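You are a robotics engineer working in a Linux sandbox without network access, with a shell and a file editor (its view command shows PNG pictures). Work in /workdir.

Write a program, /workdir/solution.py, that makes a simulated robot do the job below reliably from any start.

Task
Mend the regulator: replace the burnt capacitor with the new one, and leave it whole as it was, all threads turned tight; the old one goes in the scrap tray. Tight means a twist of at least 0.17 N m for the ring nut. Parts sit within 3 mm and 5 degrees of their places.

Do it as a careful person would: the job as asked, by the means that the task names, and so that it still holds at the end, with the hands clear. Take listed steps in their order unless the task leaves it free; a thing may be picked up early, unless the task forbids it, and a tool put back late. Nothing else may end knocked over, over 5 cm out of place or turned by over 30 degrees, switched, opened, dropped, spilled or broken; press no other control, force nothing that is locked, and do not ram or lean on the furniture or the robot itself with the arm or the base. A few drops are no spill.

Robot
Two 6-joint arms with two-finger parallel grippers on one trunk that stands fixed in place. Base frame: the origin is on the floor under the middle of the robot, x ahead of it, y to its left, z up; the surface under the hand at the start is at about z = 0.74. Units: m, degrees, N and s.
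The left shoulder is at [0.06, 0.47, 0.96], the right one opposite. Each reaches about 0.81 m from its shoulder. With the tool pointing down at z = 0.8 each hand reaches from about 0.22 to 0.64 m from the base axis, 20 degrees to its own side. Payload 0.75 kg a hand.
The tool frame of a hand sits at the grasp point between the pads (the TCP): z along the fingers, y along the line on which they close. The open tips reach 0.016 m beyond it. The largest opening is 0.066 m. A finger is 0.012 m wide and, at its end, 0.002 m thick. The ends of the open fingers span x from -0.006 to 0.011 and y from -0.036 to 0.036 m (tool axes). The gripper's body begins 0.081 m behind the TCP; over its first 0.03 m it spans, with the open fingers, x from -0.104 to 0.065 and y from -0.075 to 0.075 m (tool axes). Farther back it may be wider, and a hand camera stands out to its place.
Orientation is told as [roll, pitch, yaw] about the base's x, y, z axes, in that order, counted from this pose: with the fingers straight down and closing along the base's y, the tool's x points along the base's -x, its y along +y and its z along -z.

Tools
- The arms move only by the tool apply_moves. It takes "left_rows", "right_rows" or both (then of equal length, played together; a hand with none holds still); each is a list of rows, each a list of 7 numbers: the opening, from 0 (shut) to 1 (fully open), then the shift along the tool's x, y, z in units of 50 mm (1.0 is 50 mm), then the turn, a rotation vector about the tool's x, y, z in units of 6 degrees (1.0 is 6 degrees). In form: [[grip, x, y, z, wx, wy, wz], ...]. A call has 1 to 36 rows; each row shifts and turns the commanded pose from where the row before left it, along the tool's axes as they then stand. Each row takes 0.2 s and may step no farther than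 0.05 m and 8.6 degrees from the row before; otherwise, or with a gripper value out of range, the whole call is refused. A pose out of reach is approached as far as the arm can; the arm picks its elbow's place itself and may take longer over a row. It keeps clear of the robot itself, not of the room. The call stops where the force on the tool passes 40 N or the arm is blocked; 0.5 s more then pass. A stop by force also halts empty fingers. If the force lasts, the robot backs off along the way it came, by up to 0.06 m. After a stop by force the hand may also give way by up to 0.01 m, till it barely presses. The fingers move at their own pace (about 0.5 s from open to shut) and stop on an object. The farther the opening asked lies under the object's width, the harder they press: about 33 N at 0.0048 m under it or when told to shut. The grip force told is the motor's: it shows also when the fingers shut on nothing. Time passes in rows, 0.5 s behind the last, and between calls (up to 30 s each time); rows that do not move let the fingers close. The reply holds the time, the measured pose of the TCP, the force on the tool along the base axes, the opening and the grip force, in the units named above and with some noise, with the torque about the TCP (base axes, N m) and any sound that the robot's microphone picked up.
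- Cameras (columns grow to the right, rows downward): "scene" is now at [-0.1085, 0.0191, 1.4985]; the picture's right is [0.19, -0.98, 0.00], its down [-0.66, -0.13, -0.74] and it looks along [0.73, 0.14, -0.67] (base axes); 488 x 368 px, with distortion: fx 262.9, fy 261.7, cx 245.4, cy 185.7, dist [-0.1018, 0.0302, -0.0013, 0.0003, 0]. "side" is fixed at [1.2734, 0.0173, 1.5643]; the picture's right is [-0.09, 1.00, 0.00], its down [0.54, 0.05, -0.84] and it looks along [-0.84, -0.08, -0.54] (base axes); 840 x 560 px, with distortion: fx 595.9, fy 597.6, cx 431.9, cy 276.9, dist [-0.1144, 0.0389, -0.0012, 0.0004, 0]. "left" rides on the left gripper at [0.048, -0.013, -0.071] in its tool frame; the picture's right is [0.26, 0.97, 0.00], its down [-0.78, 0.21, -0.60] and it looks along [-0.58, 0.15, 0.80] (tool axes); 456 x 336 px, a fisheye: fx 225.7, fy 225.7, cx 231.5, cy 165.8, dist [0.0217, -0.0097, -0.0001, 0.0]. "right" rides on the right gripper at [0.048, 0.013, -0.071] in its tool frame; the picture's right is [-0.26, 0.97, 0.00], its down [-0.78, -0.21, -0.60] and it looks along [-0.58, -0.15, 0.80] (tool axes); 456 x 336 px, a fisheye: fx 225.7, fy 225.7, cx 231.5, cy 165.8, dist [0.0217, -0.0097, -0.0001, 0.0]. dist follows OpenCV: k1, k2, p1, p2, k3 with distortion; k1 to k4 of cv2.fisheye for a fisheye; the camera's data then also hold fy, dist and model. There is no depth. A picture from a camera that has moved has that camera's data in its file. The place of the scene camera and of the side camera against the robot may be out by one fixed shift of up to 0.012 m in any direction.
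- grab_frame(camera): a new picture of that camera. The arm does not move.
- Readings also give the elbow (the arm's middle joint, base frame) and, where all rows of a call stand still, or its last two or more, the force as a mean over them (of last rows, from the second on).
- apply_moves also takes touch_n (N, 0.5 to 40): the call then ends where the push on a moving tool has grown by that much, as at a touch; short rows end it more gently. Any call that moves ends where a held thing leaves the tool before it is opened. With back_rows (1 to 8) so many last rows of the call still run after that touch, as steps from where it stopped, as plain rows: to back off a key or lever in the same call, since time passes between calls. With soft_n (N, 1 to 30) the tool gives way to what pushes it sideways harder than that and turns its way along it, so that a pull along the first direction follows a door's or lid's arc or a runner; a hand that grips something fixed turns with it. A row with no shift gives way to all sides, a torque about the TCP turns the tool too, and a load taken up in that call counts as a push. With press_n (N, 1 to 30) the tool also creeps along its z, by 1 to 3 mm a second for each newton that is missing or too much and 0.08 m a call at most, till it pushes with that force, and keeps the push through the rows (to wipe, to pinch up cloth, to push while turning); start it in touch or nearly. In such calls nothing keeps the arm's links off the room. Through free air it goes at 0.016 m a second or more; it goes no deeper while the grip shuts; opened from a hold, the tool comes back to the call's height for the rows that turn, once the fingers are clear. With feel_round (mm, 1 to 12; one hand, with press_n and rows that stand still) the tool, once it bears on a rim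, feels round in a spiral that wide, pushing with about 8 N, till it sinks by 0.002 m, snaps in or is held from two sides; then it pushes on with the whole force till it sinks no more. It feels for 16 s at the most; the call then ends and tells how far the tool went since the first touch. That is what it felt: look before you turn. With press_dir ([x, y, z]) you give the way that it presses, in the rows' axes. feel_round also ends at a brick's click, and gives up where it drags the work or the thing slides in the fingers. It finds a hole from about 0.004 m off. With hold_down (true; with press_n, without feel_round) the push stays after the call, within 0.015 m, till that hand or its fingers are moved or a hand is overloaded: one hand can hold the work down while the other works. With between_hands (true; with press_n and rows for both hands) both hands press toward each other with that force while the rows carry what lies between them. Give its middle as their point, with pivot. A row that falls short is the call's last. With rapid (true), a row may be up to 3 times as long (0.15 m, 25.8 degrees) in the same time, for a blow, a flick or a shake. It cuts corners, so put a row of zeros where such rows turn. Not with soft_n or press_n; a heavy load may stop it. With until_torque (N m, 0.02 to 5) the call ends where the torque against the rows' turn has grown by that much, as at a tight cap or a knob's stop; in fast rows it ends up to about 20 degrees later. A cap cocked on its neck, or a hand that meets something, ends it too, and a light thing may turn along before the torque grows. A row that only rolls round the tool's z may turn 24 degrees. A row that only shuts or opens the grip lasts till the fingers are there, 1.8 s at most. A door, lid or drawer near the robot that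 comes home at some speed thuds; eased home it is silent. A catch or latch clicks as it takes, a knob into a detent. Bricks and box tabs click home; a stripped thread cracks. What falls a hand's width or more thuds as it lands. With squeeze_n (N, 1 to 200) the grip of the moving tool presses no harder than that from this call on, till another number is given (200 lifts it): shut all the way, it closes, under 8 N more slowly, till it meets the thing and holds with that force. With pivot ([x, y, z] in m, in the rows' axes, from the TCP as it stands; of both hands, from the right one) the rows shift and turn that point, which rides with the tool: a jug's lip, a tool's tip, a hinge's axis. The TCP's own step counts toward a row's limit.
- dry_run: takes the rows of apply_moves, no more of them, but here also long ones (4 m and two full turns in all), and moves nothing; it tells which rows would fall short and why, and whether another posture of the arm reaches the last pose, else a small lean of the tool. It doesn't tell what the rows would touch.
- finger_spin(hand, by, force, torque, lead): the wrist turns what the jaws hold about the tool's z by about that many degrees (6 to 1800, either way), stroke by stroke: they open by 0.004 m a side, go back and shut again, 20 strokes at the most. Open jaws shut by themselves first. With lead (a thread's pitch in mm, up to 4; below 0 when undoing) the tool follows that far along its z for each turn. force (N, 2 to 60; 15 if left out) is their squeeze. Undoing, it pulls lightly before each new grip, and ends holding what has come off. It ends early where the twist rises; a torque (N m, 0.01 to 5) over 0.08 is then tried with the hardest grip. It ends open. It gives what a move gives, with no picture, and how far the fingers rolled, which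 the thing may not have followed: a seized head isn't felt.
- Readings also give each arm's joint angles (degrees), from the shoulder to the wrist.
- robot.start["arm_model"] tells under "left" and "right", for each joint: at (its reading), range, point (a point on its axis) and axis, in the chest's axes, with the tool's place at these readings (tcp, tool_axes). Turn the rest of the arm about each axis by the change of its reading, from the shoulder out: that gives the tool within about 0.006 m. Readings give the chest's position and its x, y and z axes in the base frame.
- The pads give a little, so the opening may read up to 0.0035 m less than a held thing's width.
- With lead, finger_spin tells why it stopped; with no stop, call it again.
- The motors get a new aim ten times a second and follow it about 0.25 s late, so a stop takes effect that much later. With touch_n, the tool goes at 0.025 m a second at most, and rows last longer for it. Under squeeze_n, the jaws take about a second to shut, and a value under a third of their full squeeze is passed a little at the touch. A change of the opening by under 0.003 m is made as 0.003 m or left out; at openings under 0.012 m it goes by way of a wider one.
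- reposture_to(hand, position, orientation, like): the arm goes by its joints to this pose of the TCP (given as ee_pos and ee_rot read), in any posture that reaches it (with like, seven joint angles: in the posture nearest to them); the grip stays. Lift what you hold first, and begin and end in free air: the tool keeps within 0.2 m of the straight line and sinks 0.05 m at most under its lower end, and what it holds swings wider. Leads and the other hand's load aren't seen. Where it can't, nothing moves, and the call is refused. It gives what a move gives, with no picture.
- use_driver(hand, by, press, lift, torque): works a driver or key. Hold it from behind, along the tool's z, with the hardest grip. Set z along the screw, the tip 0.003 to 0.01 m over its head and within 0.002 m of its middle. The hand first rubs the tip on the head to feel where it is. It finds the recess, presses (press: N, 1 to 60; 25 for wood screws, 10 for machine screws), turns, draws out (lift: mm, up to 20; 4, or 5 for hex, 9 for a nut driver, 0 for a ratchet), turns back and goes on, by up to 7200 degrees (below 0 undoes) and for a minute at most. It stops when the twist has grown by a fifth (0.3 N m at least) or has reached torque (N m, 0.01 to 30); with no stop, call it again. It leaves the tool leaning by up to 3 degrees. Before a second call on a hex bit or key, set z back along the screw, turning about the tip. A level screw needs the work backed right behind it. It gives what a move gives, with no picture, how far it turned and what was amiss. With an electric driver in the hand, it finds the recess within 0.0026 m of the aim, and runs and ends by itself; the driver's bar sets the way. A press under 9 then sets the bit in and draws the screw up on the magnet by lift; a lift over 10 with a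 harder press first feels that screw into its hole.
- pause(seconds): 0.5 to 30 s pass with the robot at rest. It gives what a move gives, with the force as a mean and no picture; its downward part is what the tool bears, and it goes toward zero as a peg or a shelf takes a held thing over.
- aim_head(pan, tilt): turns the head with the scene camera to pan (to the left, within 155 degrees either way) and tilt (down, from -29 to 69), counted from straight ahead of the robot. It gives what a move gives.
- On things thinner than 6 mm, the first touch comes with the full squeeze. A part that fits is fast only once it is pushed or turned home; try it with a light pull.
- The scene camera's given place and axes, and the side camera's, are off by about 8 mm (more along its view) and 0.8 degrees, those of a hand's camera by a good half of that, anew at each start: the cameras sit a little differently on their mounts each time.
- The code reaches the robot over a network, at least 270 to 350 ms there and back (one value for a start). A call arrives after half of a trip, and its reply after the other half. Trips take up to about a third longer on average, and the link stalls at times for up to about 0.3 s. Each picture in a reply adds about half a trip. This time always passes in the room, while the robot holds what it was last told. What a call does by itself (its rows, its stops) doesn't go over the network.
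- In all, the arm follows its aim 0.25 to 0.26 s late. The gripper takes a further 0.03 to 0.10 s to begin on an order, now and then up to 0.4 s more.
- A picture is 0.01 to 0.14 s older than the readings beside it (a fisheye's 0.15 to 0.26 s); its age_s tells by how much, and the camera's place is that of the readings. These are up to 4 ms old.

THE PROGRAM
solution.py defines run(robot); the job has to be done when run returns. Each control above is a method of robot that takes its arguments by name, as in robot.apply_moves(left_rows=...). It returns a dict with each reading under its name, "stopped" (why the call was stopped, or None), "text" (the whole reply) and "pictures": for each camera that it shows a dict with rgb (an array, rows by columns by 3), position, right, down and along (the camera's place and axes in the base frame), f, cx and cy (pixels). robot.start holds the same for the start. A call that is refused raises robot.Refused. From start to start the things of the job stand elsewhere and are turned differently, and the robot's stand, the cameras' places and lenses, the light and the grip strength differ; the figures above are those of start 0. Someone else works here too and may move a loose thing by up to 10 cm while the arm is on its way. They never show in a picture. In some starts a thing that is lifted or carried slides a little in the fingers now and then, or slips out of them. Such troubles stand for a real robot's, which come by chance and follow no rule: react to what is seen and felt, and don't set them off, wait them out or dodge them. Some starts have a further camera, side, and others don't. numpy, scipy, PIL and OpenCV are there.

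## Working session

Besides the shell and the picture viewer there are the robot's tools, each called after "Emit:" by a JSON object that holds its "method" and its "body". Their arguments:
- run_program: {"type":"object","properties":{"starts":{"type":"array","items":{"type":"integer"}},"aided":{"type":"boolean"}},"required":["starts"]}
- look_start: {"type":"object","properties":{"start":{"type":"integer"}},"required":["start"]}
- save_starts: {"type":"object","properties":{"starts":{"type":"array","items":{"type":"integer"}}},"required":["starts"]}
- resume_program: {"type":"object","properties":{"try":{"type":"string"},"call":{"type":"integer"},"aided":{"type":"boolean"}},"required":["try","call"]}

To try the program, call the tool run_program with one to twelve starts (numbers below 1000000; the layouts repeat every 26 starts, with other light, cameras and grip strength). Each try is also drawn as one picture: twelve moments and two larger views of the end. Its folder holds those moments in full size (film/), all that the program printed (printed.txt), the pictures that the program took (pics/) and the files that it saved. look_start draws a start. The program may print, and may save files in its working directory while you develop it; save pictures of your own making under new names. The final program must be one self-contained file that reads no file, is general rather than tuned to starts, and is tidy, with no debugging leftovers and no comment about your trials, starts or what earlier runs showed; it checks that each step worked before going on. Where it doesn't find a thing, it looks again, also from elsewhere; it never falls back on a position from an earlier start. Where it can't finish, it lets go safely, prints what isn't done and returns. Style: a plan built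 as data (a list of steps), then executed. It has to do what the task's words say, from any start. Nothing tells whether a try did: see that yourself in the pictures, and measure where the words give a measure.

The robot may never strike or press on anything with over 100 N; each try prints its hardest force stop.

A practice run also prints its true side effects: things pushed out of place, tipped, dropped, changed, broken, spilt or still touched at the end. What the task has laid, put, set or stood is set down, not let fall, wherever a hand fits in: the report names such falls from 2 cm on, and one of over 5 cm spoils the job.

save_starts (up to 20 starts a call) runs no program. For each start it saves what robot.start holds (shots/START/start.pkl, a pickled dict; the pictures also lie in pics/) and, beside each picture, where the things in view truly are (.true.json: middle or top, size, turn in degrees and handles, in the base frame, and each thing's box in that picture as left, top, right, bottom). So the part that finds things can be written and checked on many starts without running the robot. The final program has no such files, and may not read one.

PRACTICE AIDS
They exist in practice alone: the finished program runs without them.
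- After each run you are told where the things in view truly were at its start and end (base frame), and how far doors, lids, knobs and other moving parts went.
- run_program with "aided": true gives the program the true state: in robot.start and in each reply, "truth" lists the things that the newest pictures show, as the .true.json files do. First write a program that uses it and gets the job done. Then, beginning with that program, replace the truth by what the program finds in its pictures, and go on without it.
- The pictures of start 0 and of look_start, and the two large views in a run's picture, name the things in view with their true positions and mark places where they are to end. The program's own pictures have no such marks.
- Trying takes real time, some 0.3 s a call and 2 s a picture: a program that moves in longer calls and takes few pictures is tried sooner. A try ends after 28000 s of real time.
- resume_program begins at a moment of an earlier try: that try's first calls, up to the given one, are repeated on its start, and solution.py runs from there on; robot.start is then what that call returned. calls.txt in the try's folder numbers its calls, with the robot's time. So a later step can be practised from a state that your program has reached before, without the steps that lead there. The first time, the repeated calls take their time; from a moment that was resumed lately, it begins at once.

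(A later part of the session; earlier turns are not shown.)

```bash
cd /workdir/dev; cat w1.py b1.py
```

```text
# ---------------------------------------------------------------- the things of the job

TABLE_TOP, BOARD_TOP = 0.74, 0.764
SHAFT, SOCKET = 30.0, -22.0
CAPACITORS = ('burnt capacitor', 'new capacitor')
DIGITS = [(30, -21.5, 2.3, 'red ink'), (11.6, -10.7, 1.1, 'ink'), (11.1, 10.8, 2.3, 'ink'), (30, 21.5, 2.3, 'ink'), (48.6, 10.8, 2.2, 'ink')]


def walls(x, y, height, thick, floor, material, **options):
    """An open box."""
    return [Box(a, b, (0, height), material, **options) for a, b in (
        ((-x, x), (y - thick, y)), ((-x, x), (-y, thick - y)), ((x - thick, x), (-y, y)), ((-x, thick - x), (-y, y)))
    ] + [Box((-x, x), (-y, y), (0, floor), material, 0)]


# Each thing's origin is the middle of its foot; x runs along the regulator, toward its knob.
SHAPES = {
    'table': [Box((-2000, 2000), (-2000, 2000), (-10, 0), 'table', 0)],
    'board': [Box((-300, 300), (-160, 160), (0, 24), 'board', 8, 'board edge')],
    'tray': [Box((-55, 55), (-44.3, 44.3), (0, 24), 'red', corner=10), Box((-30, 30), (-44.5, -44), (5, 20), 'white', 0)],
    'regulator': walls(60, 29, 11, 2.8, 2, 'slate') + [
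        Box((-49, 49), (-25, 25), (2, 5), 'green'), Box((-34.9, -9.1), (-21.9, 21.9), (5, 16), 'white', 2),
        Box((-47.7, -38.5), (-12, 12), (5, 14), 'blue', 2), Drum(13, (5, 29.5), 'black', 2, SHAFT),
        Drum(9.5, (29, 38), 'black', 0, SHAFT), Drum(6.2, (38, 51), 'white', 1.5, SHAFT), Drum(2.9, (51, 62), 'white', 1.5, SHAFT)],
    'cover': [Box((-60.2, 60.2), (-29.2, 29.2), (0, 31), 'cream'), Drum(6.1, (31, 31.05), 'ink', 1.5, SHAFT)] + [
        Box((x - w, x + w), (y - 4.1, y + 4.1), (31, 31.05), ink, 2, corner=0.5) for x, y, w, ink in DIGITS],
    'nut': [Drum(12.4, (0, 8.6), 'polished brass', sides='brass'), Drum(6.1, (8.6, 8.7), 'hole', 1.0)],
    'knob': [Drum(14.5, (0, 14.7), 'gloss', sides='black'), Box((-1.2, 1.2), (-14, -3), (14.5, 15.2), 'white', 1.0)],
    'burnt capacitor': [Box((-9, 9), (-18, 18), (5, 31), 'brown', 1.5)],
    'new capacitor': [Box((-9, 9), (-18, 18), (5, 31), 'black', 1.5)],
}
SIZES = {'board': (600, 320, 24), 'tray': (110, 90, 24), 'regulator': (120, 58, 62), 'cover': (120, 58, 31), 'nut': (25, 25, 9),
         'knob': (30, 30, 16), 'burnt capacitor': (18, 36, 31), 'new capacitor': (18, 36, 31)}
SEATS = {name: shift(x * MM, 0, z * MM) for name, x, z in (
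    ('cover', 0, 11), ('nut', SHAFT, 42), ('knob', SHAFT, 53), ('burnt capacitor', SOCKET, 6), ('new capacitor', SOCKET, 6))}

# The ways in which a thing may rest on a surface, each with the swing of yaw that covers all its looks.
UPRIGHT, LYING = np.eye(4), shift(18 * MM, 0, 9 * MM) @ turn('y', -90)
RESTS = {'board': [(UPRIGHT, 20)], 'tray': [(UPRIGHT, 90)], 'regulator': [(UPRIGHT, 180)], 'cover': [(UPRIGHT, 180)],
         'nut': [(UPRIGHT, 0)], 'knob': [(UPRIGHT, 180)], 'burnt capacitor': [(LYING, 90)],
         'new capacitor': [(up(UPRIGHT, 2), 90), (LYING, 90), (turn('z', 180) @ LYING, 90)]}


def lettering(pic, camera, pose):
    """How well a capacitor's print shows on its broad side and stays off its top end: -1 to 1."""
    eye = apply(inv(pose), camera[:3, 3]) - 18 * MM * UP
    x, facing = 9 * np.sign(eye[0]), abs(unit(eye)[0]) > 0.4

    def contrast(lines):
        uv = pic.project(apply(inv(camera) @ pose, [[(x * MM, y * MM, z * MM) for y in range(-12, 13)] for x, z in lines]))
        return np.tanh((features(pic.sample(uv))[..., 0].std(1) / 0.15) ** 2).mean()

    if facing:
        return contrast([(x, 9.5), (x, 12), (x, 22)]) - contrast([(x, 26.5), (x, 27.5)])
    return 0.6 - contrast([(-4, 31), (0, 31), (4, 31)])


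def gripper_shapes(width):
    """A rough hull of a gripper in its tool's axes, to tell what it hides from the other hand's camera."""
    w = width / 2 / MM
    return [Box(x, (-y, y), z, 'unknown', 0) for x, y, z in (
        ((-8, 13), w + 8, (0, 18)), ((-15, 17), w + 16, (-20, 0)), ((-32, 27), w + 26, (-70, -20)),
        ((-32, 32), 78, (-120, -62)), ((-106, 67), 35, (-200, -78)))]


def gripper_points(width):
    """Points on the underside of a gripper (fingers, rail, motor and camera), in its tool's axes."""
    body = [np.mgrid[a:b:5j, -y:y:5j, z:z + 1].reshape(3, -1).T * MM for a, b, y, z in (
        (-30, 30, 75, -81), (-104, 65, 35, -81), (30, 66, 35, -62))]
    return np.vstack(finger_hulls(width) + body)


class Thing:
    """A rigid thing. Its seat is its pose on its host: the regulator, a hand, or the room (None)."""

    def __init__(self, name):
        self.name, self.shapes, self.size = name, SHAPES[name], np.array(SIZES.get(name, (0, 0, 0))) * MM
        self.host, self.seat, self.rest = None, None, UPRIGHT

    @property
    def pose(self):
        return self.seat if self.host is None else self.host.pose @ self.seat

    @property
    def root(self):
        return self.host.root if isinstance(self.host, Thing) else self

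    @property
    def hull(self):
        return apply(self.pose, corners(self.size * [-0.5, -0.5, 0], self.size * [0.5, 0.5, 1]))

    def covers(self, points, margin=0.0):
        """Which points lie over or under this thing."""
        pose = self.pose
        local = ((points - apply(pose, self.size * UP / 2)) * [1, 1, 0]) @ pose[:3, :3]
        return (abs(local) < np.maximum(self.size / 2 + margin, 1e-3)).all(-1)

    def put(self, pose, host=None):
        self.host, self.seat = host, pose if host is None else inv(host.pose) @ pose


# ---------------------------------------------------------------- keeping track of the things

SEEN, SURE = 0.3, 0.45
NEAR, FAR = (9, 6, 4, 3, 2, 2), (22, 14, 9, 5, 3, 2, 2)
FIXED, PLAY = spread(0.01, 0.01), spread(1.2, 0.35)
SKEW = np.radians([0.6, 0.7, 0.9, 2.5, 1.8, 4.5])


def on_surface(mm, degrees):
    return spread((mm, mm, 0.01), (0.01, 0.01, degrees))


class Bench:
    """What is known of the things and of the arms' errors: a Kalman filter that is fed with pictures."""

    def __init__(self, link):
        self.link, self.latest = link, None
        self.things = {name: Thing(name) for name in SHAPES}
        self.slots = {item: slice(6 * i, 6 * i + 6) for i, item in enumerate(link.hands + list(self.things.values()))}
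        self.cov = variance(*[SKEW] * len(link.hands), *[FIXED] * len(self.things))
        self['table'].put(shift(z=TABLE_TOP))
        for name in ('cover', 'nut', 'knob', 'burnt capacitor'):
            self.seat(self[name])

    def __getitem__(self, name):
        return self.things[name]

    def seat(self, part, mm=0.0):
        part.host, part.seat, part.rest = self['regulator'], up(SEATS[part.name], mm), UPRIGHT

    def place(self, thing, pose, mm, degrees):
        """Notes that a thing rests at a pose, give or take."""
        slot = self.slots[thing]
        thing.put(pose)
        self.cov[slot, :] = self.cov[:, slot] = 0
        self.cov[slot, slot] = variance(on_surface(mm, degrees))

    def doubt(self, things, sigma):
        """Notes that some things may all be off by one and the same nudge."""
        for a, b in itertools.product(things, things):
            self.cov[self.slots[a], self.slots[b]] += variance(sigma)

    def whole(self, thing):
        """The shapes of a thing and of all that sits on it."""
        return thing.shapes + [Placed(s, t.seat) for t in self.things.values() if t.host is thing for s in t.shapes]

    def held(self, hand):
        return next((t for t in self.things.values() if t.host is hand), None)

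    def loose(self):
        return [t for t in self.things.values() if t.host is None and t.seat is not None and t.name != 'table']

    def scene(self, viewer, without=()):
        """All that is known to be there, as a camera on the viewer (a hand or None) would see it."""
        things = [t for t in self.things.values() if t.root is t and t.seat is not None and t not in without]
        return ([(self.whole(t), t.pose) for t in things]
                + [(gripper_shapes(h.width), h.pose) for h in self.link.hands if h is not viewer])

    def level(self, points):
        """The height of the board or the table under some points."""
        on_board = self['board'].seat is not None and self['board'].covers(points)
        return np.where(on_board, BOARD_TOP, TABLE_TOP)

    def heights(self, points, margin, but=None):
        """The top of whatever stands within a margin of each of some points."""
        top, loose = np.full(np.shape(points)[:-1], TABLE_TOP), self.loose()
        for t in self.things.values():
            if t.root in loose and t.root is not but:
                top = np.where(t.covers(points, margin), np.maximum(top, t.hull[:, 2].max()), top)
        return top

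    def free(self, points, margin, but):
        """Which points keep a margin from the loose things and from the board's edge."""
        return self.heights(points, margin, but) < self.level(points) + MM

    def picture(self, hand):
        camera = hand.side if hand else 'scene'
        pic = Picture(self.link.call('grab_frame', camera=camera)['pictures'][camera])
        return without_fingers(pic, hand.mount, hand.width) if hand else pic

    def search(self, pic, camera, thing, point, radius, viewer=None, levels=(BOARD_TOP, TABLE_TOP)):
        """The best agreement that a thing reaches anywhere within a radius of a point, its pose there and the way it rests."""
        shapes, backdrop = self.whole(thing), self.scene(viewer, [thing])
        ground = [(t.shapes, t.pose) for t in (self['table'], self['board']) if t.seat is not None and t is not thing]
        known = [t.hull for t in self.things.values() if t.root.seat is not None and t.root is not thing and t.name not in ('table', 'board')]
        known += [apply(h.pose, corners(b.lo, b.hi)) for h in self.link.hands if h is not viewer for b in gripper_shapes(h.width)]
        unknown = pic.hiding(apply(inv(camera), hull) for hull in known)
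        best, most = (0.0, None, None), 0.0
        for z, (rest, swing) in itertools.product(levels, RESTS[thing.name]):
            start = standing(*point[:2], z, -90) @ rest
            allowed = lambda p: (thing.name == 'board') | (self.level(p) == z) & self.free(p, 0.003, thing)
            for rough, pose in scan(unknown, camera, shapes, start, radius, swing, ground, allowed):
                fit, eye = Fit(shapes, pose), Fit(None, camera)
                refine(pic, eye, np.eye(4), [fit], variance(spread((0.01, 0.01, 4), 0.6), on_surface(10, 10)), backdrop, (5, 3, 2))
                score = min(1.5 * rough, agreement(pic, eye.pose, shapes, fit.pose, backdrop + [(shapes, fit.pose)]))
                if thing.name == 'new capacitor' and viewer:
                    score *= 1 + 0.3 * lettering(pic, eye.pose, fit.pose)
                if rough * score > most:
                    best, most = (score, slid(pose, camera @ inv(eye.pose) @ fit.pose), rest), rough * score
        return best

    def prior(self, hand, things):
        """How the poses of a hand and of some things hang on the filter's state, and their covariance."""
        H = np.zeros((6 + 6 * len(things), len(self.cov)))
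        H[:6, self.slots[hand]] = hand.arm.chain(hand.q + hand.skew)[1]
        for k, thing in enumerate(things, 1):
            H[6 * k:6 * k + 6, self.slots[thing]] = np.eye(6) * (thing.host is None)
        return H, H @ self.cov @ H.T + variance(PLAY, *[spread(3, 2) if t.host else FIXED for t in things])

    def align(self, pic, hand, start, reaches):
        """Fits the hand and the things in its view to a picture: each seen thing's agreement, the fits and their covariance."""
        carried = [self.held(h) for h in self.link.hands if h is not hand and self.held(h)]
        near = [t for t in self.loose() + carried if t.name == 'board' or gap(t.pose, hand.pose)[0] < 0.35]
        while True:
            tool, fits = Fit(None, hand.arm.forward(hand.q + hand.skew)), [Fit(self.whole(t), t.pose) for t in near]
            tool.pose, backdrop = start, self.scene(hand, near)
            cov = refine(pic, tool, hand.mount, fits, self.prior(hand, near)[1], backdrop, reaches)
            scene = backdrop + [(f.shapes, f.pose) for f in fits]
            scores = {t: agreement(pic, tool.pose @ hand.mount, f.shapes, f.pose, scene) for t, f in zip(near, fits)}
            if all(score >= SEEN for score in scores.values()):
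                return scores, [tool] + fits, cov
            near = [t for t in near if scores[t] >= SEEN]

    def learn(self, hand, things, fits, cov):
        """Takes the outcome of a fit into the filter."""
        H, prior = self.prior(hand, things)
        gain = self.cov @ H.T @ np.linalg.inv(prior)
        change = gain @ np.concatenate([between(f.prior, f.pose) for f in fits])
        self.cov -= gain @ (prior - cov) @ gain.T
        for h in self.link.hands:
            h.skew, h.offset = h.skew + change[self.slots[h]], h.offset + change[self.slots[h]]
        for thing in self.loose():
            thing.put(nudged(thing.pose, change[self.slots[thing]]))
        hand.offset, hand.looked = hand.arm.solve(fits[0].pose, hand.q + hand.skew) - hand.q, True
        for thing, fit in zip(things, fits[1:]):
            thing.put(fit.pose, thing.host)

    def check_grip(self, pic, hand):
        """Finds how the held thing sits in the fingers, where it may have slid or swung."""
        thing = self.held(hand)
        shapes, back = self.whole(thing), inv(hand.pose)
        backdrop, tries = [(s, back @ pose) for s, pose in self.scene(hand, [thing])], []
        for scale, reaches in ((1, NEAR), (4, FAR)):
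            fit, sigma = Fit(shapes, thing.seat), spread((1.5 * scale, 0.3, 1.5 * scale), (0.5, 2 * scale, 0.1))
            refine(pic, Fit(None, np.eye(4)), hand.mount, [fit], variance(FIXED, sigma), backdrop, reaches)
            tries.append((agreement(pic, hand.mount, shapes, fit.pose, backdrop + [(shapes, fit.pose)]) - 0.03 * (scale - 1), fit.pose))
        score, seat = max(tries, key=lambda t: t[0])
        if score >= SEEN:
            thing.seat = seat
        return score

    def look(self, hand, target, radius=0.13):
        """Takes a picture with a hand's camera and corrects the places of the hand and of the things.
        A target that isn't plainly where it was is sought within a radius. Tells if it was seen."""
        self.latest = pic = self.picture(hand)
        if self.held(hand):
            self.check_grip(pic, hand)
        self.doubt([hand], np.radians([0.02] * 6))
        for thing in self.loose():
            self.doubt([thing], on_surface(*[0.05 if thing.name == 'board' else 1.5 if thing is target else 0.3] * 2))
        starts, reaches = [hand.pose], NEAR if hand.looked else FAR
        if not hand.looked:
            found = self.search(pic, hand.pose @ hand.mount, target, target.pose[:3, 3], 0.06, hand)[1]
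            starts += [] if found is None else [target.pose @ inv(found) @ hand.pose]
        scores, fits, cov = max((self.align(pic, hand, s, reaches) for s in starts), key=lambda a: sum(a[0].values()))
        if radius and scores.get(target, 0) < SURE + 0.1:
            score, pose, rest = self.search(pic, fits[0].pose @ hand.mount, target, target.pose[:3, 3], radius, hand)
            moved = pose is not None and gap(pose, target.pose)[0] > 0.02
            if score > max(SURE if moved else SEEN, scores.get(target, 0)) + 0.05:
                self.place(target, pose, 8, 5)
                target.rest = rest
                scores, fits, cov = self.align(pic, hand, fits[0].pose, reaches)
        if scores:
            self.learn(hand, list(scores), fits, cov)
        return target in scores

    def inspect(self, hand, part):
        """Finds how a part sits on the regulator. Gives its agreement with the picture."""
        regulator, seat = part.host, part.seat
        self.look(hand, regulator, 0)
        part.host, part.seat = None, None
        backdrop, camera, tries = self.scene(hand), hand.pose @ hand.mount, []
        for mm in (0, 8):
            fit = Fit(part.shapes, regulator.pose @ up(seat, mm))
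            refine(self.latest, Fit(None, camera), np.eye(4), [fit], variance(FIXED, spread((1, 1, 3), (0.5, 0.5, 10))), backdrop, NEAR)
            tries.append((agreement(self.latest, camera, fit.shapes, fit.pose, backdrop + [(fit.shapes, fit.pose)]) - 0.01 * mm, fit.pose))
        score, pose = max(tries, key=lambda t: t[0])
        part.put(pose, regulator)
        return score
```

```bash
cd /workdir/dev; cat j1.py
```

```text
# ---------------------------------------------------------------- the job

TIP = 16 * MM
PITCH, THREAD, TIGHT = 1.5, 9.0, 0.17
STROKE = (-12, 130)  # yaws of the hand against the regulator; farther round, its motor would meet the other hand
LANDING = {'new capacitor': 5, 'cover': 20, 'nut': 9, 'knob': 9}
LIFTS = {'knob': (28, 0.002), 'nut': (24, 0.004), 'cover': (62, 0.006), 'burnt capacitor': (28, 0.002), 'new capacitor': (28, 0.002)}
PUSHES = {'new capacitor': (2, 6, 11, 16, 22), 'cover': (2, 3, 5), 'nut': (2,), 'knob': (2, 6, 11, 16, 22)}
SPOTS = {'regulator': (0.315, -0.02), 'knob': (0.295, -0.145), 'nut': (0.295, -0.2), 'cover': (0.295, -0.3)}
PARKED = {'left': standing(0.30, 0.38, 0.98, 45) @ DOWN, 'right': standing(0.30, -0.32, 0.98, -45) @ DOWN}
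SIDES = ('right', 'left')


def grasp(height, yaw=0.0, tilt=0.0, x=0.0, pad=1.0):
    """A pose of the tool in a thing's axes: the point of the finger tips at pad (mm along the tool's x) lies
    at x and height (mm), and the tool leans back by tilt, with its camera on top."""
    return shift(x * MM, 0, height * MM) @ turn('z', yaw) @ turn('y', tilt) @ DOWN @ shift(-pad * MM, 0, -TIP)


def by_its_sides(height):
    return [(side, grasp(height, yaw, tilt, 3)) for tilt in (10, 25) for side in SIDES[::-1] for yaw in (180, 0)]


# The ways to take each thing, as (hand, grasp), the best first.
GRASPS = {
    'regulator': by_its_sides(18), 'open regulator': by_its_sides(4),
    'knob': [('right', grasp(3.5, yaw, 15, pad=2)) for yaw in (0, 45, 90)],
    'nut': [('right', grasp(2, yaw)) for yaw in range(0, 360, 45)],
    'cover': [('right', grasp(15, yaw)) for yaw in (0, 180)],
    'capacitor': [(side, grasp(22, yaw, tilt, pad=4)) for tilt in (35, 42) for side in SIDES for yaw in (0, 180)],
    'lying capacitor': [(side, inv(LYING) @ grasp(4, yaw, tilt, pad=3)) for tilt in (0, 30) for side in SIDES for yaw in (0, 180)],
}
# Where the left hand pins the regulator down while a part is worked on, and from where it watches the cover go on.
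HOLDS = {'knob': grasp(42, 180, 48, 2, -1), 'nut': grasp(42, 180, 48, -48, -1), 'capacitor': grasp(14, 180, 48, -45, -1)}
WATCH = grasp(60, 180, 55, -95, -1)


def kind(thing):
    return thing.name.split()[-1]


class Trouble(Exception):
    """A step didn't work out."""


class Job:
    """The steps of the job. Each starts from what is known, so that it can be run again after some trouble."""

    def __init__(self, robot):
        self.link = Link(robot)
        self.left, self.right = self.link.hands
        self.bench = Bench(self.link)
        self.regulator = self.bench['regulator']
        self.home = self.workplace = self.lost = None

    # ---- moving

    def other(self, hand):
        return self.left if hand is self.right else self.right

    def fits(self, hand, thing):
        return -4.5 * MM < hand.width - thing.size[1] < 2 * MM

    def check(self, hand, stopped=None):
        """Makes sure that a move wasn't stopped and that what was held still is."""
        thing = self.bench.held(hand)
        if thing and stopped:
            self.link.call('pause', seconds=0.5)
        if thing and not self.fits(hand, thing):
            point = thing.pose[:3, 3]
            self.bench.place(thing, slid(standing(*point[:2], self.bench.level(point), -90) @ thing.rest, thing.pose), 10, 10)
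            self.lost = hand, thing
            raise Trouble(f'the {thing.name} slipped out of the fingers')
        if stopped:
            raise Trouble(f'the {hand.side} hand was stopped: {stopped}')

    def headroom(self, pose, points, margin, but=None):
        """How far some points of a tool at a pose stay above all that is within a margin of them."""
        points = apply(pose, points)
        return (points[:, 2] - self.bench.heights(points, margin, but)).min()

    def travel(self, hand, pose, mm=None, **options):
        """Goes to a pose over the top of whatever stands on the way, and there corrects to within mm."""
        here, held, way = hand.pose, self.bench.held(hand), []
        if np.linalg.norm(pose[:2, 3] - here[:2, 3]) > 0.025 or gap(here, pose)[1] > 20:
            way = [here, hand.halfway(pose), pose]
            points = np.vstack([gripper_points(OPENING), *([apply(inv(here), held.hull)] if held else [])])
            track = [here] + line(way[0], way[1], 0.02) + line(way[1], way[2], 0.02)
            z = max(p[2, 3] - self.headroom(p, points, 0.035) for p in track) + 0.015
            way = [shift(z=max(0, z - p[2, 3])) @ p for p in way]
        self.check(hand, hand.move(*way, pose, **options))
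        if mm and gap(hand.pose, pose)[0] > mm * MM:
            self.check(hand, hand.settle(pose, mm, **options))

    def rise(self, hand, mm, step=0.01):
        self.check(hand, hand.move(up(hand.pose, mm), step=step))

    def park(self, hand):
        if not self.bench.held(hand) and gap(hand.pose, PARKED[hand.side])[0] > 0.03:
            self.rise(hand, 25)
            self.travel(hand, PARKED[hand.side], grip=1.0)

    # ---- looking

    def sight(self, hand, thing, where, views):
        """Looks at a thing from poses behind and above where() (both in mm), and makes sure that it is still there."""
        was = thing.pose
        for back, height in views:
            self.travel(hand, up(where() @ shift(z=-back * MM), height), grip=None if self.bench.held(hand) else 1.0)
            if not self.bench.look(hand, thing):
                self.lost = hand, thing
                raise Trouble(f'the {thing.name} is not where it was')
            dist, angle = gap(was, thing.pose)
            if dist > 0.035 or angle > 15:
                raise Trouble(f'the {thing.name} has been moved')

    def locate(self, hand, thing):
        """Looks for a lost thing: on its own seat, if it was lost there, then all around from several sides."""
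        bench, pose, grip = self.bench, thing.pose, None if self.bench.held(hand) else 1.0
        seat = self.regulator.pose @ SEATS.get(thing.name, shift(1.0))
        if np.linalg.norm(seat[:2, 3] - pose[:2, 3]) < 0.02:
            self.travel(hand, up(seat @ grasp(0, 0 if hand is self.right else 180, 15), 75), grip=grip)
            bench.seat(thing)
            if bench.inspect(hand, thing) > SURE:
                return
            bench.place(thing, pose, 10, 10)
        ray = (pose[:3, 3] - hand.arm.shoulder)[:2]
        for back, side, height in ((0.03, 0, 0.13), (0.12, 0.07, 0.17), (0.12, -0.07, 0.17), (-0.06, 0, 0.17)):
            view = standing(*hand.arm.shoulder[:2], TABLE_TOP + height, np.degrees(np.arctan2(ray[1], ray[0])))
            view = view @ shift(min(np.linalg.norm(ray) - back, 0.52), side) @ DOWN
            if gap(view, self.other(hand).pose)[0] < 0.28:
                self.park(self.other(hand))
            self.travel(hand, view, grip=grip)
            if bench.look(hand, thing, 0.2):
                return
        raise Trouble(f'the {thing.name} was not found')

    # ---- taking and leaving

    def spots(self, thing, wish):
        """Free and level places for a thing that is turned as the regulator is, the nearest to a wish first."""
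        ground = np.mgrid[-1:1:5j, -1:1:5j, 0:1].reshape(3, -1).T * thing.size / 2
        for move in sorted(np.mgrid[-3:4, -8:9].reshape(2, -1).T * 0.01, key=np.linalg.norm):
            pose = standing(*(wish + move), self.bench.level(np.r_[wish + move, 0]), -90)
            points = apply(pose, ground)
            if (self.bench.heights(points, 0.018, thing) < pose[2, 3] + MM).all() and (self.bench.level(points) == pose[2, 3]).all():
                yield pose

    def spot(self, thing):
        pose = next(self.spots(thing, SPOTS[thing.name]), None)
        if pose is None:
            raise Trouble(f'there is no room for the {thing.name}')
        return pose

    def choose(self, thing, pose, grasps, goals):
        """The least strain with which a free hand can take a thing from a pose to one of some goals, that hand and its grasp."""
        options = [(np.inf, None, None)]
        for side, grip in grasps:
            hand = getattr(self, side)
            if not self.bench.held(hand) and (pose @ grip)[2, 2] < -0.5:
                cramped = self.headroom(pose @ grip, gripper_points(thing.size[1] + 18 * MM), 0.004, thing) < 0
                strain = max(0.96, hand.strain(pose @ grip), min(hand.strain(goal @ grip) for goal in goals))
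                options.append((strain + 0.5 * cramped, hand, grip))
        return min(options, key=lambda option: option[0])

    def reach(self, hand, thing, grip):
        """Brings the open fingers round a thing."""
        where = lambda: thing.pose @ grip
        top = (thing.hull[:, 2].max() - apply(where(), [0, 0, TIP])[2]) / MM
        self.sight(hand, thing.root, where, ((40, top + 15), (0, max(top, 15) + 8)))
        opening = min(1.0, (thing.size[1] + 18 * MM) / OPENING)
        if opening == 1.0:
            self.travel(hand, up(where(), top + 6), 1.2)
        self.travel(hand, where(), 1.2, step=0.01, grip=opening)

    def shut_on(self, hand, thing):
        hand.fingers(0)
        if not self.fits(hand, thing):
            raise Trouble(f'the fingers missed the {thing.name}')

    def grab(self, hand, thing):
        self.shut_on(hand, thing)
        thing.put(thing.pose, hand)
        thing.seat[1, 3] = 0.0

    def take(self, thing, grasps, goals):
        """Picks up a loose thing so that it can be brought to one of some goals."""
        strain, hand, grip = self.choose(thing, thing.pose, grasps, goals)
        if strain > 1.1:
            self.lost = self.right if thing.pose[1, 3] < 0 else self.left, thing
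            raise Trouble(f'no hand can take the {thing.name} where it lies')
        if gap(thing.pose, self.other(hand).pose)[0] < 0.26:
            self.park(self.other(hand))
        self.reach(hand, thing, grip)
        if thing is self.regulator and self.home is None:
            self.home = thing.pose
        self.grab(hand, thing)
        self.rise(hand, 18, step=0.005)

    def easiest(self, thing, goals):
        return min(goals, key=lambda goal: thing.host.strain(goal @ inv(thing.seat)))

    def release(self, hand, mm=30):
        hand.ease()
        hand.fingers(hand.width + 0.014)
        self.rise(hand, mm)

    def set_down(self, thing, pose, mm=2.5):
        """Lowers a held thing till it rests at a pose, and lets go."""
        hand, where = thing.host, pose @ inv(thing.seat)
        self.travel(hand, up(where, 10), mm)
        self.check(hand, hand.move(up(where, -3), step=0.004))
        if abs(thing.pose[2, 3] - pose[2, 3]) > 0.008:
            raise Trouble(f'the {thing.name} did not come down where it should')
        self.bench.place(thing, slid(pose, thing.pose), 2, 2)
        self.release(hand)

    def steady(self, hold):
        """The left hand pins the regulator to the table with the tips of its shut fingers."""
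        hand, where = self.left, lambda: self.regulator.pose @ hold
        if gap(hand.pose, where())[0] > 0.007:
            self.rise(hand, 15)
            self.sight(hand, self.regulator, where, ((0, 45),))
            self.travel(hand, up(where(), 15), grip=0.0)
            self.travel(hand, up(where(), 5), 1.5, step=0.005)
        self.check(hand, hand.move(where(), push=-10 * UP))

    # ---- the nut

    def nut_pose(self, yaw):
        return self.bench['nut'].pose @ grasp(2, yaw)

    def grip_nut(self, yaw, look):
        """Takes a new grip on the nut, with the hand at a yaw against the regulator.
        The camera sees the regulator well only from the far end of a stroke."""
        hand, was = self.right, self.regulator.pose
        now = wrap(yaw_of(inv(was) @ hand.pose @ DOWN) - 60) + 60
        if not hand.grip:
            hand.ease()
            hand.fingers(0.037)
        seen = not (look and now > 100 > yaw) or self.bench.look(hand, self.regulator)
        if abs(now - yaw) > 8:
            self.check(hand, hand.roll(now - yaw))
        if look and yaw > 100:
            seen = self.bench.look(hand, self.regulator)
        if not seen or gap(was, self.regulator.pose)[1] > 8:
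            raise Trouble('the regulator did not stay in place')
        self.check(hand, hand.settle(self.nut_pose(yaw), 1.5, 3))
        self.shut_on(hand, self.bench['nut'])

    def wind(self, degrees):
        """Notes that the nut was turned up its thread. Gives its height above its seat (mm)."""
        nut = self.bench['nut']
        height = np.clip((nut.seat - SEATS['nut'])[2, 3] / MM + degrees / 360 * PITCH, 0, THREAD)
        self.bench.seat(nut, height)
        return height

    def unscrew(self):
        hand, (near, far) = self.right, STROKE
        for stroke in range(int((THREAD - self.wind(0)) / PITCH * 360 / (far - near)) + 3):
            self.grip_nut(near, stroke % 4 == 1)
            self.check(hand, hand.roll(near - far))
            self.wind(far - near)
        self.grip_nut(0, False)

    def screw(self):
        """Runs the nut down stroke by stroke, then tightens it."""
        hand, (near, far), idle = self.right, STROKE, [0.05]
        for stroke in range(24):
            snug = hand.roll(far - near, until_torque=0.08)
            height = self.wind(wrap(yaw_of(inv(self.regulator.pose) @ hand.pose @ DOWN) - 60) + 60 - far)
            if not snug:
                idle.append(hand.torque[2])
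            self.grip_nut(far, stroke % 4 == 0 or snug)
            if snug:
                self.steady(HOLDS['nut'])
                if self.tighten(np.clip(np.median(idle), 0.03, 0.08)):
                    if height > 2.5:
                        raise Trouble('the nut has jammed on its way down')
                    return self.wind(-720)
                self.wind(-60)
                self.grip_nut(far, True)
        raise Trouble('the nut does not come tight')

    def tighten(self, friction):
        """Turns on in small steps till the twist is well above what is asked, or the fingers slip. Tells if it is tight."""
        hand, twists = self.right, []
        for _ in range(10):
            self.check(hand, hand.roll(6))
            if not self.fits(hand, self.bench['nut']):
                return False
            twists.append(hand.torque[2] - friction)
            if len(twists) > 2 and np.mean(twists[-3:]) > TIGHT + 0.08:
                return True
        return np.mean(twists[-5:]) > TIGHT + 0.03

    # ---- getting hold of the parts

    def detach(self, part):
        """Takes a part off the regulator, with the right hand."""
        hand = self.right
        if kind(part) in HOLDS:
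            self.steady(HOLDS[kind(part)])
        else:
            self.park(self.left)
        self.reach(hand, part, GRASPS[kind(part)][0][1])
        if part.name == 'nut':
            self.unscrew()
        self.grab(hand, part)
        low = hand.pose
        self.rise(hand, *LIFTS[part.name])
        if not self.bench.look(hand, self.regulator, 0) and part.name == 'nut':
            hand.move(low, step=0.004)
            self.bench.seat(part, THREAD - PITCH)
            raise Trouble('the nut has not come free')

    def turn_about(self, part, goals):
        """Lays a capacitor that has fallen over so that a hand can take it by its top end."""
        places = (spot @ turn('z', yaw) @ LYING for spot in itertools.islice(self.spots(part, part.pose[:2, 3]), 0, None, 9) for yaw in range(0, 360, 30))
        places = list(itertools.islice((p for p in places if self.choose(part, p, GRASPS['capacitor'], goals)[0] < 1), 6))
        if not places:
            raise Trouble(f'there is no room for the {part.name}')
        if part.host is None:
            self.take(part, GRASPS['lying capacitor'], places)
        self.set_down(part, self.easiest(part, places))

    def seats(self, part):
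        """The poses in which a part sits rightly on the regulator."""
        yaws = {'capacitor': (0, 180), 'nut': range(0, 360, 45)}.get(kind(part), (0,))
        return [self.regulator.pose @ SEATS[part.name] @ turn('z', yaw) for yaw in yaws]

    def in_tray(self, part):
        """Poses in which a part rests on the tray's floor."""
        middle = self.bench['tray'].pose[:3, 3] + 4 * MM * UP
        return [standing(*middle - 0.015 * unit((middle - hand.arm.shoulder) * [1, 1, 0]), yaw) @ part.rest
                for hand in self.link.hands for yaw in range(-180, 180, 10)]

    # ---- the steps

    def survey(self):
        """Finds the things with the head's camera."""
        bench, names = self.bench, ('board', 'regulator', 'tray', 'new capacitor')
        for hand in (self.right, self.left):
            self.park(hand)
        for pan, tilt in ((12, 50), (0, 44), (25, 56)):
            self.link.call('aim_head', pan=pan, tilt=tilt)
            pic, board = bench.picture(None), bench['board']
            for thing in (bench[name] for name in names):
                if thing.seat is None and (thing is board or board.seat is not None):
                    middle, level = (np.array([0.55, 0.1]), TABLE_TOP) if thing is board else (board.pose[:2, 3], BOARD_TOP)
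                    score, pose, rest = bench.search(pic, pic.told, thing, middle, 0.33, None, [level])
                    if score > SURE:
                        bench.place(thing, pose, 6, 3)
                        thing.rest = rest
            missing = [name for name in names if bench[name].seat is None]
            if not missing:
                return bench.doubt(bench.loose(), on_surface(13, 0.01))
        raise Trouble('not found: ' + ', '.join(missing))

    def carry(self, goal, mm):
        thing = self.regulator
        if thing.host is None:
            whole = self.bench['knob'].host is thing
            self.take(thing, GRASPS['regulator' if whole else 'open regulator'], [goal()])
        self.sight(thing.host, self.bench['board'], lambda: goal() @ inv(thing.seat), ((0, 25),))
        self.set_down(thing, goal(), mm)

    def bring(self):
        """Stands the regulator on the table, where both hands can work on it."""
        thing = self.regulator
        if self.workplace is None or thing.host or (np.array(gap(thing.pose, self.workplace)) > (0.03, 12)).any():
            self.carry(lambda: self.spot(thing), 2.5)
            self.workplace = thing.pose

    def remove(self, name):
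        """Takes a part off and lays it aside, or in the tray if it is the burnt one."""
        part, burnt = self.bench[name], name == 'burnt capacitor'
        goals = lambda: self.in_tray(part) if burnt else [self.spot(part)]
        if part.host is self.regulator:
            self.bring()
            self.detach(part)
        elif part.host is None:
            self.take(part, GRASPS['lying capacitor' if burnt else name], goals())
        if burnt:
            self.sight(part.host, self.bench['tray'], lambda: self.easiest(part, goals()) @ inv(part.seat), ((0, 60),))
        self.set_down(part, self.easiest(part, goals()))
        if burnt:
            part.seat = None

    def refit(self, name):
        """Puts a part in its place on the regulator and makes it fast."""
        part, bench = self.bench[name], self.bench
        self.bring()
        if part.host is self.regulator:
            self.detach(part)
        elif part.host is None:
            if kind(part) == 'capacitor' and self.choose(part, part.pose, GRASPS['capacitor'], self.seats(part))[0] > 1:
                self.turn_about(part, self.seats(part))
            self.take(part, GRASPS[kind(part)], self.seats(part))
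        hand = part.host
        yaw = yaw_of(inv(self.regulator.pose) @ self.easiest(part, self.seats(part)))
        where = lambda: self.regulator.pose @ SEATS[name] @ turn('z', yaw) @ inv(part.seat)
        landing = LANDING[name]
        if name == 'cover':
            self.sight(self.left, self.regulator, lambda: self.regulator.pose @ WATCH, ((0, 0),))
            for height in (45, 30):
                self.travel(hand, up(where(), height), 2.0)
                bench.look(self.left, self.regulator, 0)
        elif name == 'nut':
            self.steady(HOLDS['nut'])
            yaw = STROKE[1] - yaw_of(inv(part.seat) @ DOWN)
            self.sight(hand, self.regulator, where, ((0, landing + 45), (0, landing + 18)))
        else:
            self.park(self.other(hand))
            self.sight(hand, self.regulator, where, ((0, landing + 45), (0, landing + 15)))
        if name == 'nut':
            self.travel(hand, up(where(), 25), 1.2)
        self.travel(hand, up(where(), landing + 5), 0.8, step=0.003)
        self.press(hand, part, where)
        bench.seat(part, THREAD * (name == 'nut'))
        if name == 'nut':
            self.screw()
        self.release(hand, 45)
        self.approve(hand, part)

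    def press(self, hand, part, where):
        """Pushes a held part down onto its seat with rising force, till it snaps home or lies on it."""
        depth = THREAD * MM * (part.name == 'nut')
        for force in PUSHES[part.name]:
            goal = where()
            goal[2, 3] = max(goal[2, 3] + depth, hand.pose[2, 3] - 0.009)
            self.check(hand, hand.move(goal, step=0.002, push=-force * UP))
            if 'snap' in self.link.heard:
                return
        if part.name == 'cover':
            self.bench.look(self.left, self.regulator, 0)
        if part.name not in ('cover', 'nut') or hand.pose[2, 3] - where()[2, 3] - depth > 0.003:
            raise Trouble(f'the {part.name} does not go home')

    def approve(self, hand, part):
        """Makes sure by a picture that a part sits in its place."""
        score = self.bench.inspect(hand, part)
        d = between(SEATS[part.name], part.seat)
        if score > SURE and (part.name == 'knob' and abs(d[5]) > np.radians(3.5) or part.name == 'cover' and d[2] > 0.004):
            raise Trouble(f'the {part.name} sits awry')
        self.bench.seat(part)

    def replace(self):
        """Puts the regulator back where it was."""
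        if self.regulator.host is None:
            self.park(self.right)
        self.carry(lambda: self.home, 1.0)

    def withdraw(self):
        for hand in self.link.hands:
            self.park(hand)

    # ---- trouble

    def recover(self):
        """Lifts the hands clear of the work, and finds again what was lost."""
        for hand in (self.right, self.left):
            if not hand.grip and hand.width > 0.005 and not self.bench.held(hand):
                self.release(hand)
            elif self.headroom(hand.pose, gripper_points(hand.width), 0.01) < 0.01:
                self.rise(hand, 30)
        if self.lost:
            self.locate(*self.lost)
            self.lost = None

    def attempt(self, step, *arguments, tries=7):
        """Runs a step till it has worked. Tells if it has."""
        for again in range(tries):
            try:
                if again:
                    self.recover()
                getattr(self, step)(*arguments)
                return True
            except (Trouble, self.link.robot.Refused) as trouble:
                print(f'{" ".join((step, *arguments))}: {trouble}')
        return False

    def let_go(self):
        """Sets down what is still held and takes the hands away."""
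        for hand in self.link.hands:
            thing = self.bench.held(hand)
            if thing:
                self.set_down(thing, next(self.spots(thing, SPOTS.get(thing.name, SPOTS['knob'])), thing.pose) @ thing.rest)
        self.withdraw()


PLAN = [
    ('survey',), ('bring',),
    ('remove', 'knob'), ('remove', 'nut'), ('remove', 'cover'), ('remove', 'burnt capacitor'),
    ('refit', 'new capacitor'), ('refit', 'cover'), ('refit', 'nut'), ('refit', 'knob'),
    ('replace',), ('withdraw',),
]


def run(robot):
    job = Job(robot)
    for done, step in enumerate(PLAN):
        if not job.attempt(*step):
            job.lost = None
            job.attempt('let_go', tries=3)
            print('Not done: ' + ', '.join(' '.join(step) for step in PLAN[done:]))
            return
    print('The regulator is mended.')
```

```bash
cd /workdir/dev; cat harness.py off.py sub.py show.py t32.py f.sh g.sh; ls ../runs ../runs/* | head -80
```

```text
# ================================================================ DEV HARNESS
import builtins, pickle, time, os, traceback
np.set_printoptions(suppress=True, linewidth=220, precision=1)
def note(*a):
    with open('dbg.txt', 'a') as f: builtins.print(*a, file=f)
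def rpy(T): return Rotation.from_matrix((T @ DOWN)[:3, :3]).as_euler('xyz', degrees=True)
def fmt(T): return f'{T[:3,3]*1000}{rpy(T)}'
def fmo(T): return f"{T[:3,3]*1000}{Rotation.from_matrix(T[:3,:3]).as_euler('xyz', degrees=True)}"
def mmdeg(d): return np.r_[d[:3]*1000, np.degrees(d[3:])]
DEV = {'n': 0, 'truth': None, 'pics': 0}
_call = Link.call
def call(self, name, **a):
    r = _call(self, name, **a); DEV['n'] += 1
    if r.get('truth'): DEV['truth'] = r['truth']
    DEV['text'] = r['text']
    s = f"#{DEV['n']} {name[:6]} t={r.get('time_s')}"
    for h in self.hands:
        if (h.side + '_rows' in a or a.get('hand') == h.side) and name != 'dry_run':
            s += f" {h.side[0].upper()}{len(a.get(h.side + '_rows', []))} {fmt(h.pose)} F{h.force} T{np.round(h.torque*100).astype(int)} w{h.width*1000:.1f} g{h.squeeze:.0f}"
    s += ' ' + ' '.join(f'{k}={np.round(v,2) if not isinstance(v,str) else v}' for k, v in a.items() if 'rows' not in k)
    extra = [l for l in r['text'].split('\n') if l.strip() and not l.startswith(('left_', 'right_', 'time_s', 'chest', 'head', 'left joints', 'right joints'))]
    note(s, ('STOP ' + str(r['stopped'])[:100]) if r.get('stopped') else '', extra if extra and name != 'grab_frame' else '')
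    return r
Link.call = call
def truth(name): return [t for t in DEV['truth'] if t['name'] == name and 'centre' in t][0]
def checkpoint(job, tag):
    robot, job.link.robot = job.link.robot, None
    def plain(o):
        return o
    with open(f"ck_{DEV['n']:03d}_{tag}.pkl", 'wb') as f:
        P = pickle.Pickler(f); P.persistent_id = lambda o: o.__name__ if isinstance(o, type) and globals().get(o.__name__) is o and o.__module__ == __name__ else None
        P.dump((job, DEV))
    job.link.robot = robot
    note(f"== checkpoint {DEV['n']} {tag}")
def restore(robot, path):
    with open(path, 'rb') as f:
        U = pickle.Unpickler(f); U.persistent_load = lambda n: globals()[n]
        job, dev = U.load()
    DEV.update(dev); job.link.robot = robot
    for n,t in job.bench.things.items(): t.shapes=SHAPES[n]
    return job
def draw(pic, camera, scene, only=None, sc=2, gamma=0.8):
    im = cv2.resize(((pic.rgb[:, :, ::-1] / 255.) ** gamma * 255).astype(np.uint8), None, fx=sc, fy=sc, interpolation=cv2.INTER_CUBIC)
    cs, _ = cv2.findContours(cv2.resize(pic.blocked.astype(np.uint8), None, fx=sc, fy=sc, interpolation=cv2.INTER_NEAREST), cv2.RETR_LIST, cv2.CHAIN_APPROX_SIMPLE); cv2.drawContours(im, cs, -1, (255, 100, 0), 1)
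    for shapes, pose in (only or scene):
        P, D, ch = outline(pic, camera, shapes, pose, scene)
        if not len(P): continue
        for u, c in zip((pic.project(apply(inv(camera) @ pose, P)) + 0.5) * sc - 0.5, ch): cv2.circle(im, tuple(np.round(u * 16).astype(int)), 12, (0, 255, 0) if c.any() else (255, 0, 255), -1, cv2.LINE_AA, 4)
    return im
def grid(ims, cols=2, out='/workdir/v/a.png'):
    ims = list(ims); h = max(i.shape[0] for i in ims); w = max(i.shape[1] for i in ims)
    ims = [cv2.copyMakeBorder(i, 0, h - i.shape[0], 0, w - i.shape[1], 0) for i in ims]
    while len(ims) % cols: ims.append(np.zeros_like(ims[0]))
    cv2.imwrite(out, np.vstack([np.hstack(ims[i:i + cols]) for i in range(0, len(ims), cols)]))

NAMES={'brown job board':'board','scrap tray':'tray','regulator base':'regulator','regulator cover':'cover','ring nut':'nut','speed knob':'knob','burnt capacitor':'burnt capacitor','new capacitor':'new capacitor'}
def tposes(truth):
    return {NAMES[t['name']]:(standing(*t['centre'][:2],t['foot_top_z'][0],t['yaw']),t.get('tilt',0)) for t in truth or [] if t['name'] in NAMES and 'foot_top_z' in t and 'centre' in t}
def truthline():
    tp=tposes(DEV['truth'])
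    out=[]
    for n,(p,t) in tp.items():
        if n in('board','tray'): continue
        if 'regulator' in tp and n in SEATS and gap(p,tp['regulator'][0]@SEATS[n])[0]<.06:
            d=inv(tp['regulator'][0]@SEATS[n])@p; out.append(f"{n[:5]} seat{np.round(d[:3,3]*1e3).astype(int)} y{yaw_of(d):.0f} t{t}")
        else: out.append(f"{n[:5]} {np.round(p[:3,3]*1e3).astype(int)} y{yaw_of(p):.0f} t{t}")
    return ' | '.join(out)
if 'Bench' in globals():
    _look,_align,_grip,_picture,_search,_inspect=Bench.look,Bench.align,Bench.check_grip,Bench.picture,Bench.search,Bench.inspect
    def picture(self,hand):
        pic=_picture(self,hand)
        if DEV['truth']: note('     T:',truthline())
        return pic
    def align(self,*a):
        r=_align(self,*a); DEV['scores']={t.name[:5]:round(s,2) for t,s in r[0].items()}; return r
    def search(self,pic,camera,thing,*a):
        t0=time.process_time(); r=_search(self,pic,camera,thing,*a); note('     search',thing.name,None if r[1] is None else fmo(r[1]@inv(r[2])),round(r[0],2),'lying' if r[1] is not None and r[2][2,2]<.5 else '',f'{time.process_time()-t0:.1f}s'); return r
    def check_grip(self,pic,hand):
        t=self.held(hand); b=t.seat; r=_grip(self,pic,hand); note('     grip',t.name,round(r,2),'moved',mmdeg(between(b,t.seat)),'seat',t.seat[:3,3]*1e3); return r
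    def inspect(self,hand,part):
        r=_inspect(self,hand,part); note('     inspect',part.name,round(r,2),mmdeg(between(SEATS[part.name],part.seat))); return r
    def look(self,hand,target,*a):
        before={n:(t.host.name if isinstance(t.host,Thing) else t.host.side if t.host else None,t.seat,t.rest) for n,t in self.things.items()}
        hs=[(h.q,h.offset,h.looked,h.width,h.mount,h.skew) for h in self.link.hands]; was=inv(target.pose)@hand.pose; cov=self.cov.copy()
        r=_look(self,hand,target,*a); pic=self.latest
        tp=tposes(DEV['truth'])
        note('     look',hand.side,target.name,r,DEV['scores'],'eps',mmdeg(between(hand.arm.forward(hand.q+hand.skew),hand.pose)),'rel',mmdeg(between(was,inv(target.pose)@hand.pose)),'err',mmdeg(between(tp[target.name][0],target.pose))[[0,1,5]] if target.name in tp else '')
        cv2.imwrite(f"l_{DEV['n']:03d}.jpg",draw(pic,hand.pose@hand.mount,self.scene(hand)))
        pickle.dump((pic.data,hand.side,target.name,a,before,hs,DEV['truth'],cov),open(f"k_{DEV['n']:03d}.pkl",'wb'))
        return r
    Bench.look,Bench.align,Bench.check_grip,Bench.picture,Bench.search,Bench.inspect=look,align,check_grip,picture,search,inspect
    _attempt,_recover=Job.attempt,Job.recover
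    def attempt(self,step,*a,**k):
        note('=====',step,a)
        try: r=_attempt(self,step,*a,**k)
        except Exception: note(traceback.format_exc()); raise
        self.bench.latest=None; checkpoint(self,step+''.join(x[:4] for x in a)); return r
    def recover(self):
        self.bench.latest=None; checkpoint(self,'trouble'); _recover(self)
    Job.attempt,Job.recover=attempt,recover
    def print(*a): note('!!!!',*a); builtins.print(f"#{DEV['n']}",*a)
def peek(job,camera):
    job.link.call('grab_frame',camera=camera); note('     T:',truthline())
def play(job,plan):
    for step in plan:
        if not job.attempt(*step): return print('NOT DONE',step)
import sys; sys.path.insert(0,'/workdir/dev')
exec(''.join(open('/workdir/dev/'+f).read() for f in ('g1.py','v1.py','f1.py','m1.py','w1.py','b1.py','j1.py','harness.py')))
Bench.look,Bench.align,Bench.check_grip,Bench.picture,Bench.search,Bench.inspect=_look,_align,_grip,_picture,_search,_inspect
print=builtins.print
class FakeRobot:
    def __init__(s,st): s.start=pickle.load(open(f'/workdir/shots/{st}/start.pkl','rb'))
class FakeLink: pass
START=pickle.load(open('/workdir/shots/0/start.pkl','rb'))
def loadk(f):
    """bench, hand, target, pic, truth as they were before that look"""
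    data,side,target,a,before,hs,truth,*cov=pickle.load(open(f,'rb'))
    link=FakeLink(); link.hands=[]
    for s,(q,off,looked,w,m,*rest) in zip(('left','right'),hs):
        h=Hand.__new__(Hand); h.side=s; h.arm=Arm(START,s); h.q,h.offset,h.width,h.mount=q,off,w,m; h.read=h.arm.forward(q); h.skew=rest[0] if cov else off; h.looked=looked if cov else True; link.hands.append(h)
    b=Bench(link); H={h.side:h for h in link.hands}
    for n,(host,seat,rest) in before.items():
        b[n].host=H.get(host) or (b[host] if host else None); b[n].seat=seat
        if cov: b[n].rest=rest
        elif host is None and seat is not None: b.place(b[n],seat,2,2)
    if cov: b.cov=cov[0]
    else: b.cov[:12,:12]*=0.02
    hand=H[side]; pic=without_fingers(Picture(data),hand.mount,hand.width); b.picture=lambda h:pic
    return b,hand,b[target],pic,{n:p for n,(p,t) in tposes(truth).items() if t<3}
def sub(f,*pairs):
    s=open('/workdir/dev/'+f).read()
    for a,b in zip(pairs[::2],pairs[1::2]):
        assert a in s,(f,a)
        s=s.replace(a,b)
    open('/workdir/dev/'+f,'w').write(s)
import sys,pickle,cv2,numpy as np
# show.py scale cols gamma files...
sc,cols,g=float(sys.argv[1]),int(sys.argv[2]),float(sys.argv[3]); ims=[]
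for f in sys.argv[4:]:
    crop=None
    if ':' in f: f,c=f.split(':'); crop=list(map(int,c.split(',')))
    im=pickle.load(open(f,'rb'))[0]['rgb'][:,:,::-1] if f.endswith('pkl') else cv2.imread(f)
    if crop: im=im[crop[1]:crop[3],crop[0]:crop[2]]
    im=cv2.resize(((np.asarray(im)/255.)**g*255).astype(np.uint8),None,fx=sc,fy=sc,interpolation=cv2.INTER_CUBIC if sc>1 else cv2.INTER_AREA)
    cv2.putText(im,'/'.join(f.split('/')[-2:]),(5,14),0,0.5,(0,255,255),1); ims.append(im)
h=max(i.shape[0] for i in ims); w=max(i.shape[1] for i in ims)
ims=[cv2.copyMakeBorder(i,0,h-i.shape[0],0,w-i.shape[1],0) for i in ims]
while len(ims)%cols: ims.append(np.zeros_like(ims[0]))
cv2.imwrite('/workdir/v/a.png',np.vstack([np.hstack(ims[i:i+cols]) for i in range(0,len(ims),cols)]))
exec(open('/workdir/dev/off.py').read())
ims=[]
for f in sys.argv[1:]:
    b,hand,target,pic,tp=loadk(f); t0=time.time(); sc={}
    def al(*a): r=_align(b,*a); sc.clear(); sc.update({t.name[:5]:round(s,2) for t,s in r[0].items()}); return r
    def se(*a): r=_search(b,*a); print('   search',round(r[0],2),None if r[1] is None else fmo(r[1]@inv(r[2])), r[1] is not None and r[2][2,2]<.5); return r
    b.align,b.search=al,se
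    ok=b.look(hand,target); print(f[-22:],target.name,ok,sc,fmo(target.pose),f'{time.time()-t0:.1f}s')
    ims.append(draw(pic,hand.pose@hand.mount,b.scene(hand),sc=1))
grid(ims,3)
grep -v -E "grab_f|^#.*g[0-9]+ *$" $1 | cut -c1-${2:-250}
grep -v -E "grab_f" $1 | sed -E 's/(cover|nut|knob|burnt|new c) \[[^]]*\] y-?[0-9]+ t(0|90)( \| |$)//g' | cut -c1-${2:-230}
../runs:
003_start0
004_start0
005_start0
006_start1
006_start6
006_start8
007_start0
007_start10
007_start4
007_start9
008_start0
009_start0
010_start0
011_start0
012_start0
013_start0
014_start0
015_start0
016_start0
017_start0
018_start0
019_start0
020_start0
021_start0
022_start0
023_start0
024_start0
025_start0
026_start0
027_start0
028_start1
028_start2
028_start6

../runs/003_start0:
calls.txt
film
film.png
log.pkl
pics
printed.txt
solution.py

../runs/004_start0:
calls.txt
film
film.png
log.pkl
pics
printed.txt
solution.py

../runs/005_start0:
calls.txt
film
film.png
log.pkl
pics
printed.txt
solution.py

../runs/006_start1:
calls.txt
film
film.png
log.pkl
pics
printed.txt
solution.py

../runs/006_start6:
calls.txt
film
film.png
log.pkl
pics
printed.txt
solution.py
```

```bash
cd /workdir/dev; ls ../runs/028_start2/ | tail -30; python show.py 2 2 0.7 ../runs/028_start2/k_214.pkl ../runs/028_start2/k_222.pkl
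```

```text
l_010.jpg
l_031.jpg
l_036.jpg
l_038.jpg
l_042.jpg
l_056.jpg
l_058.jpg
l_067.jpg
l_086.jpg
l_107.jpg
l_127.jpg
l_147.jpg
l_158.jpg
l_167.jpg
l_169.jpg
l_180.jpg
l_188.jpg
l_190.jpg
l_195.jpg
l_197.jpg
l_202.jpg
l_212.jpg
l_214.jpg
l_216.jpg
l_218.jpg
l_220.jpg
l_222.jpg
pics
printed.txt
solution.py
```

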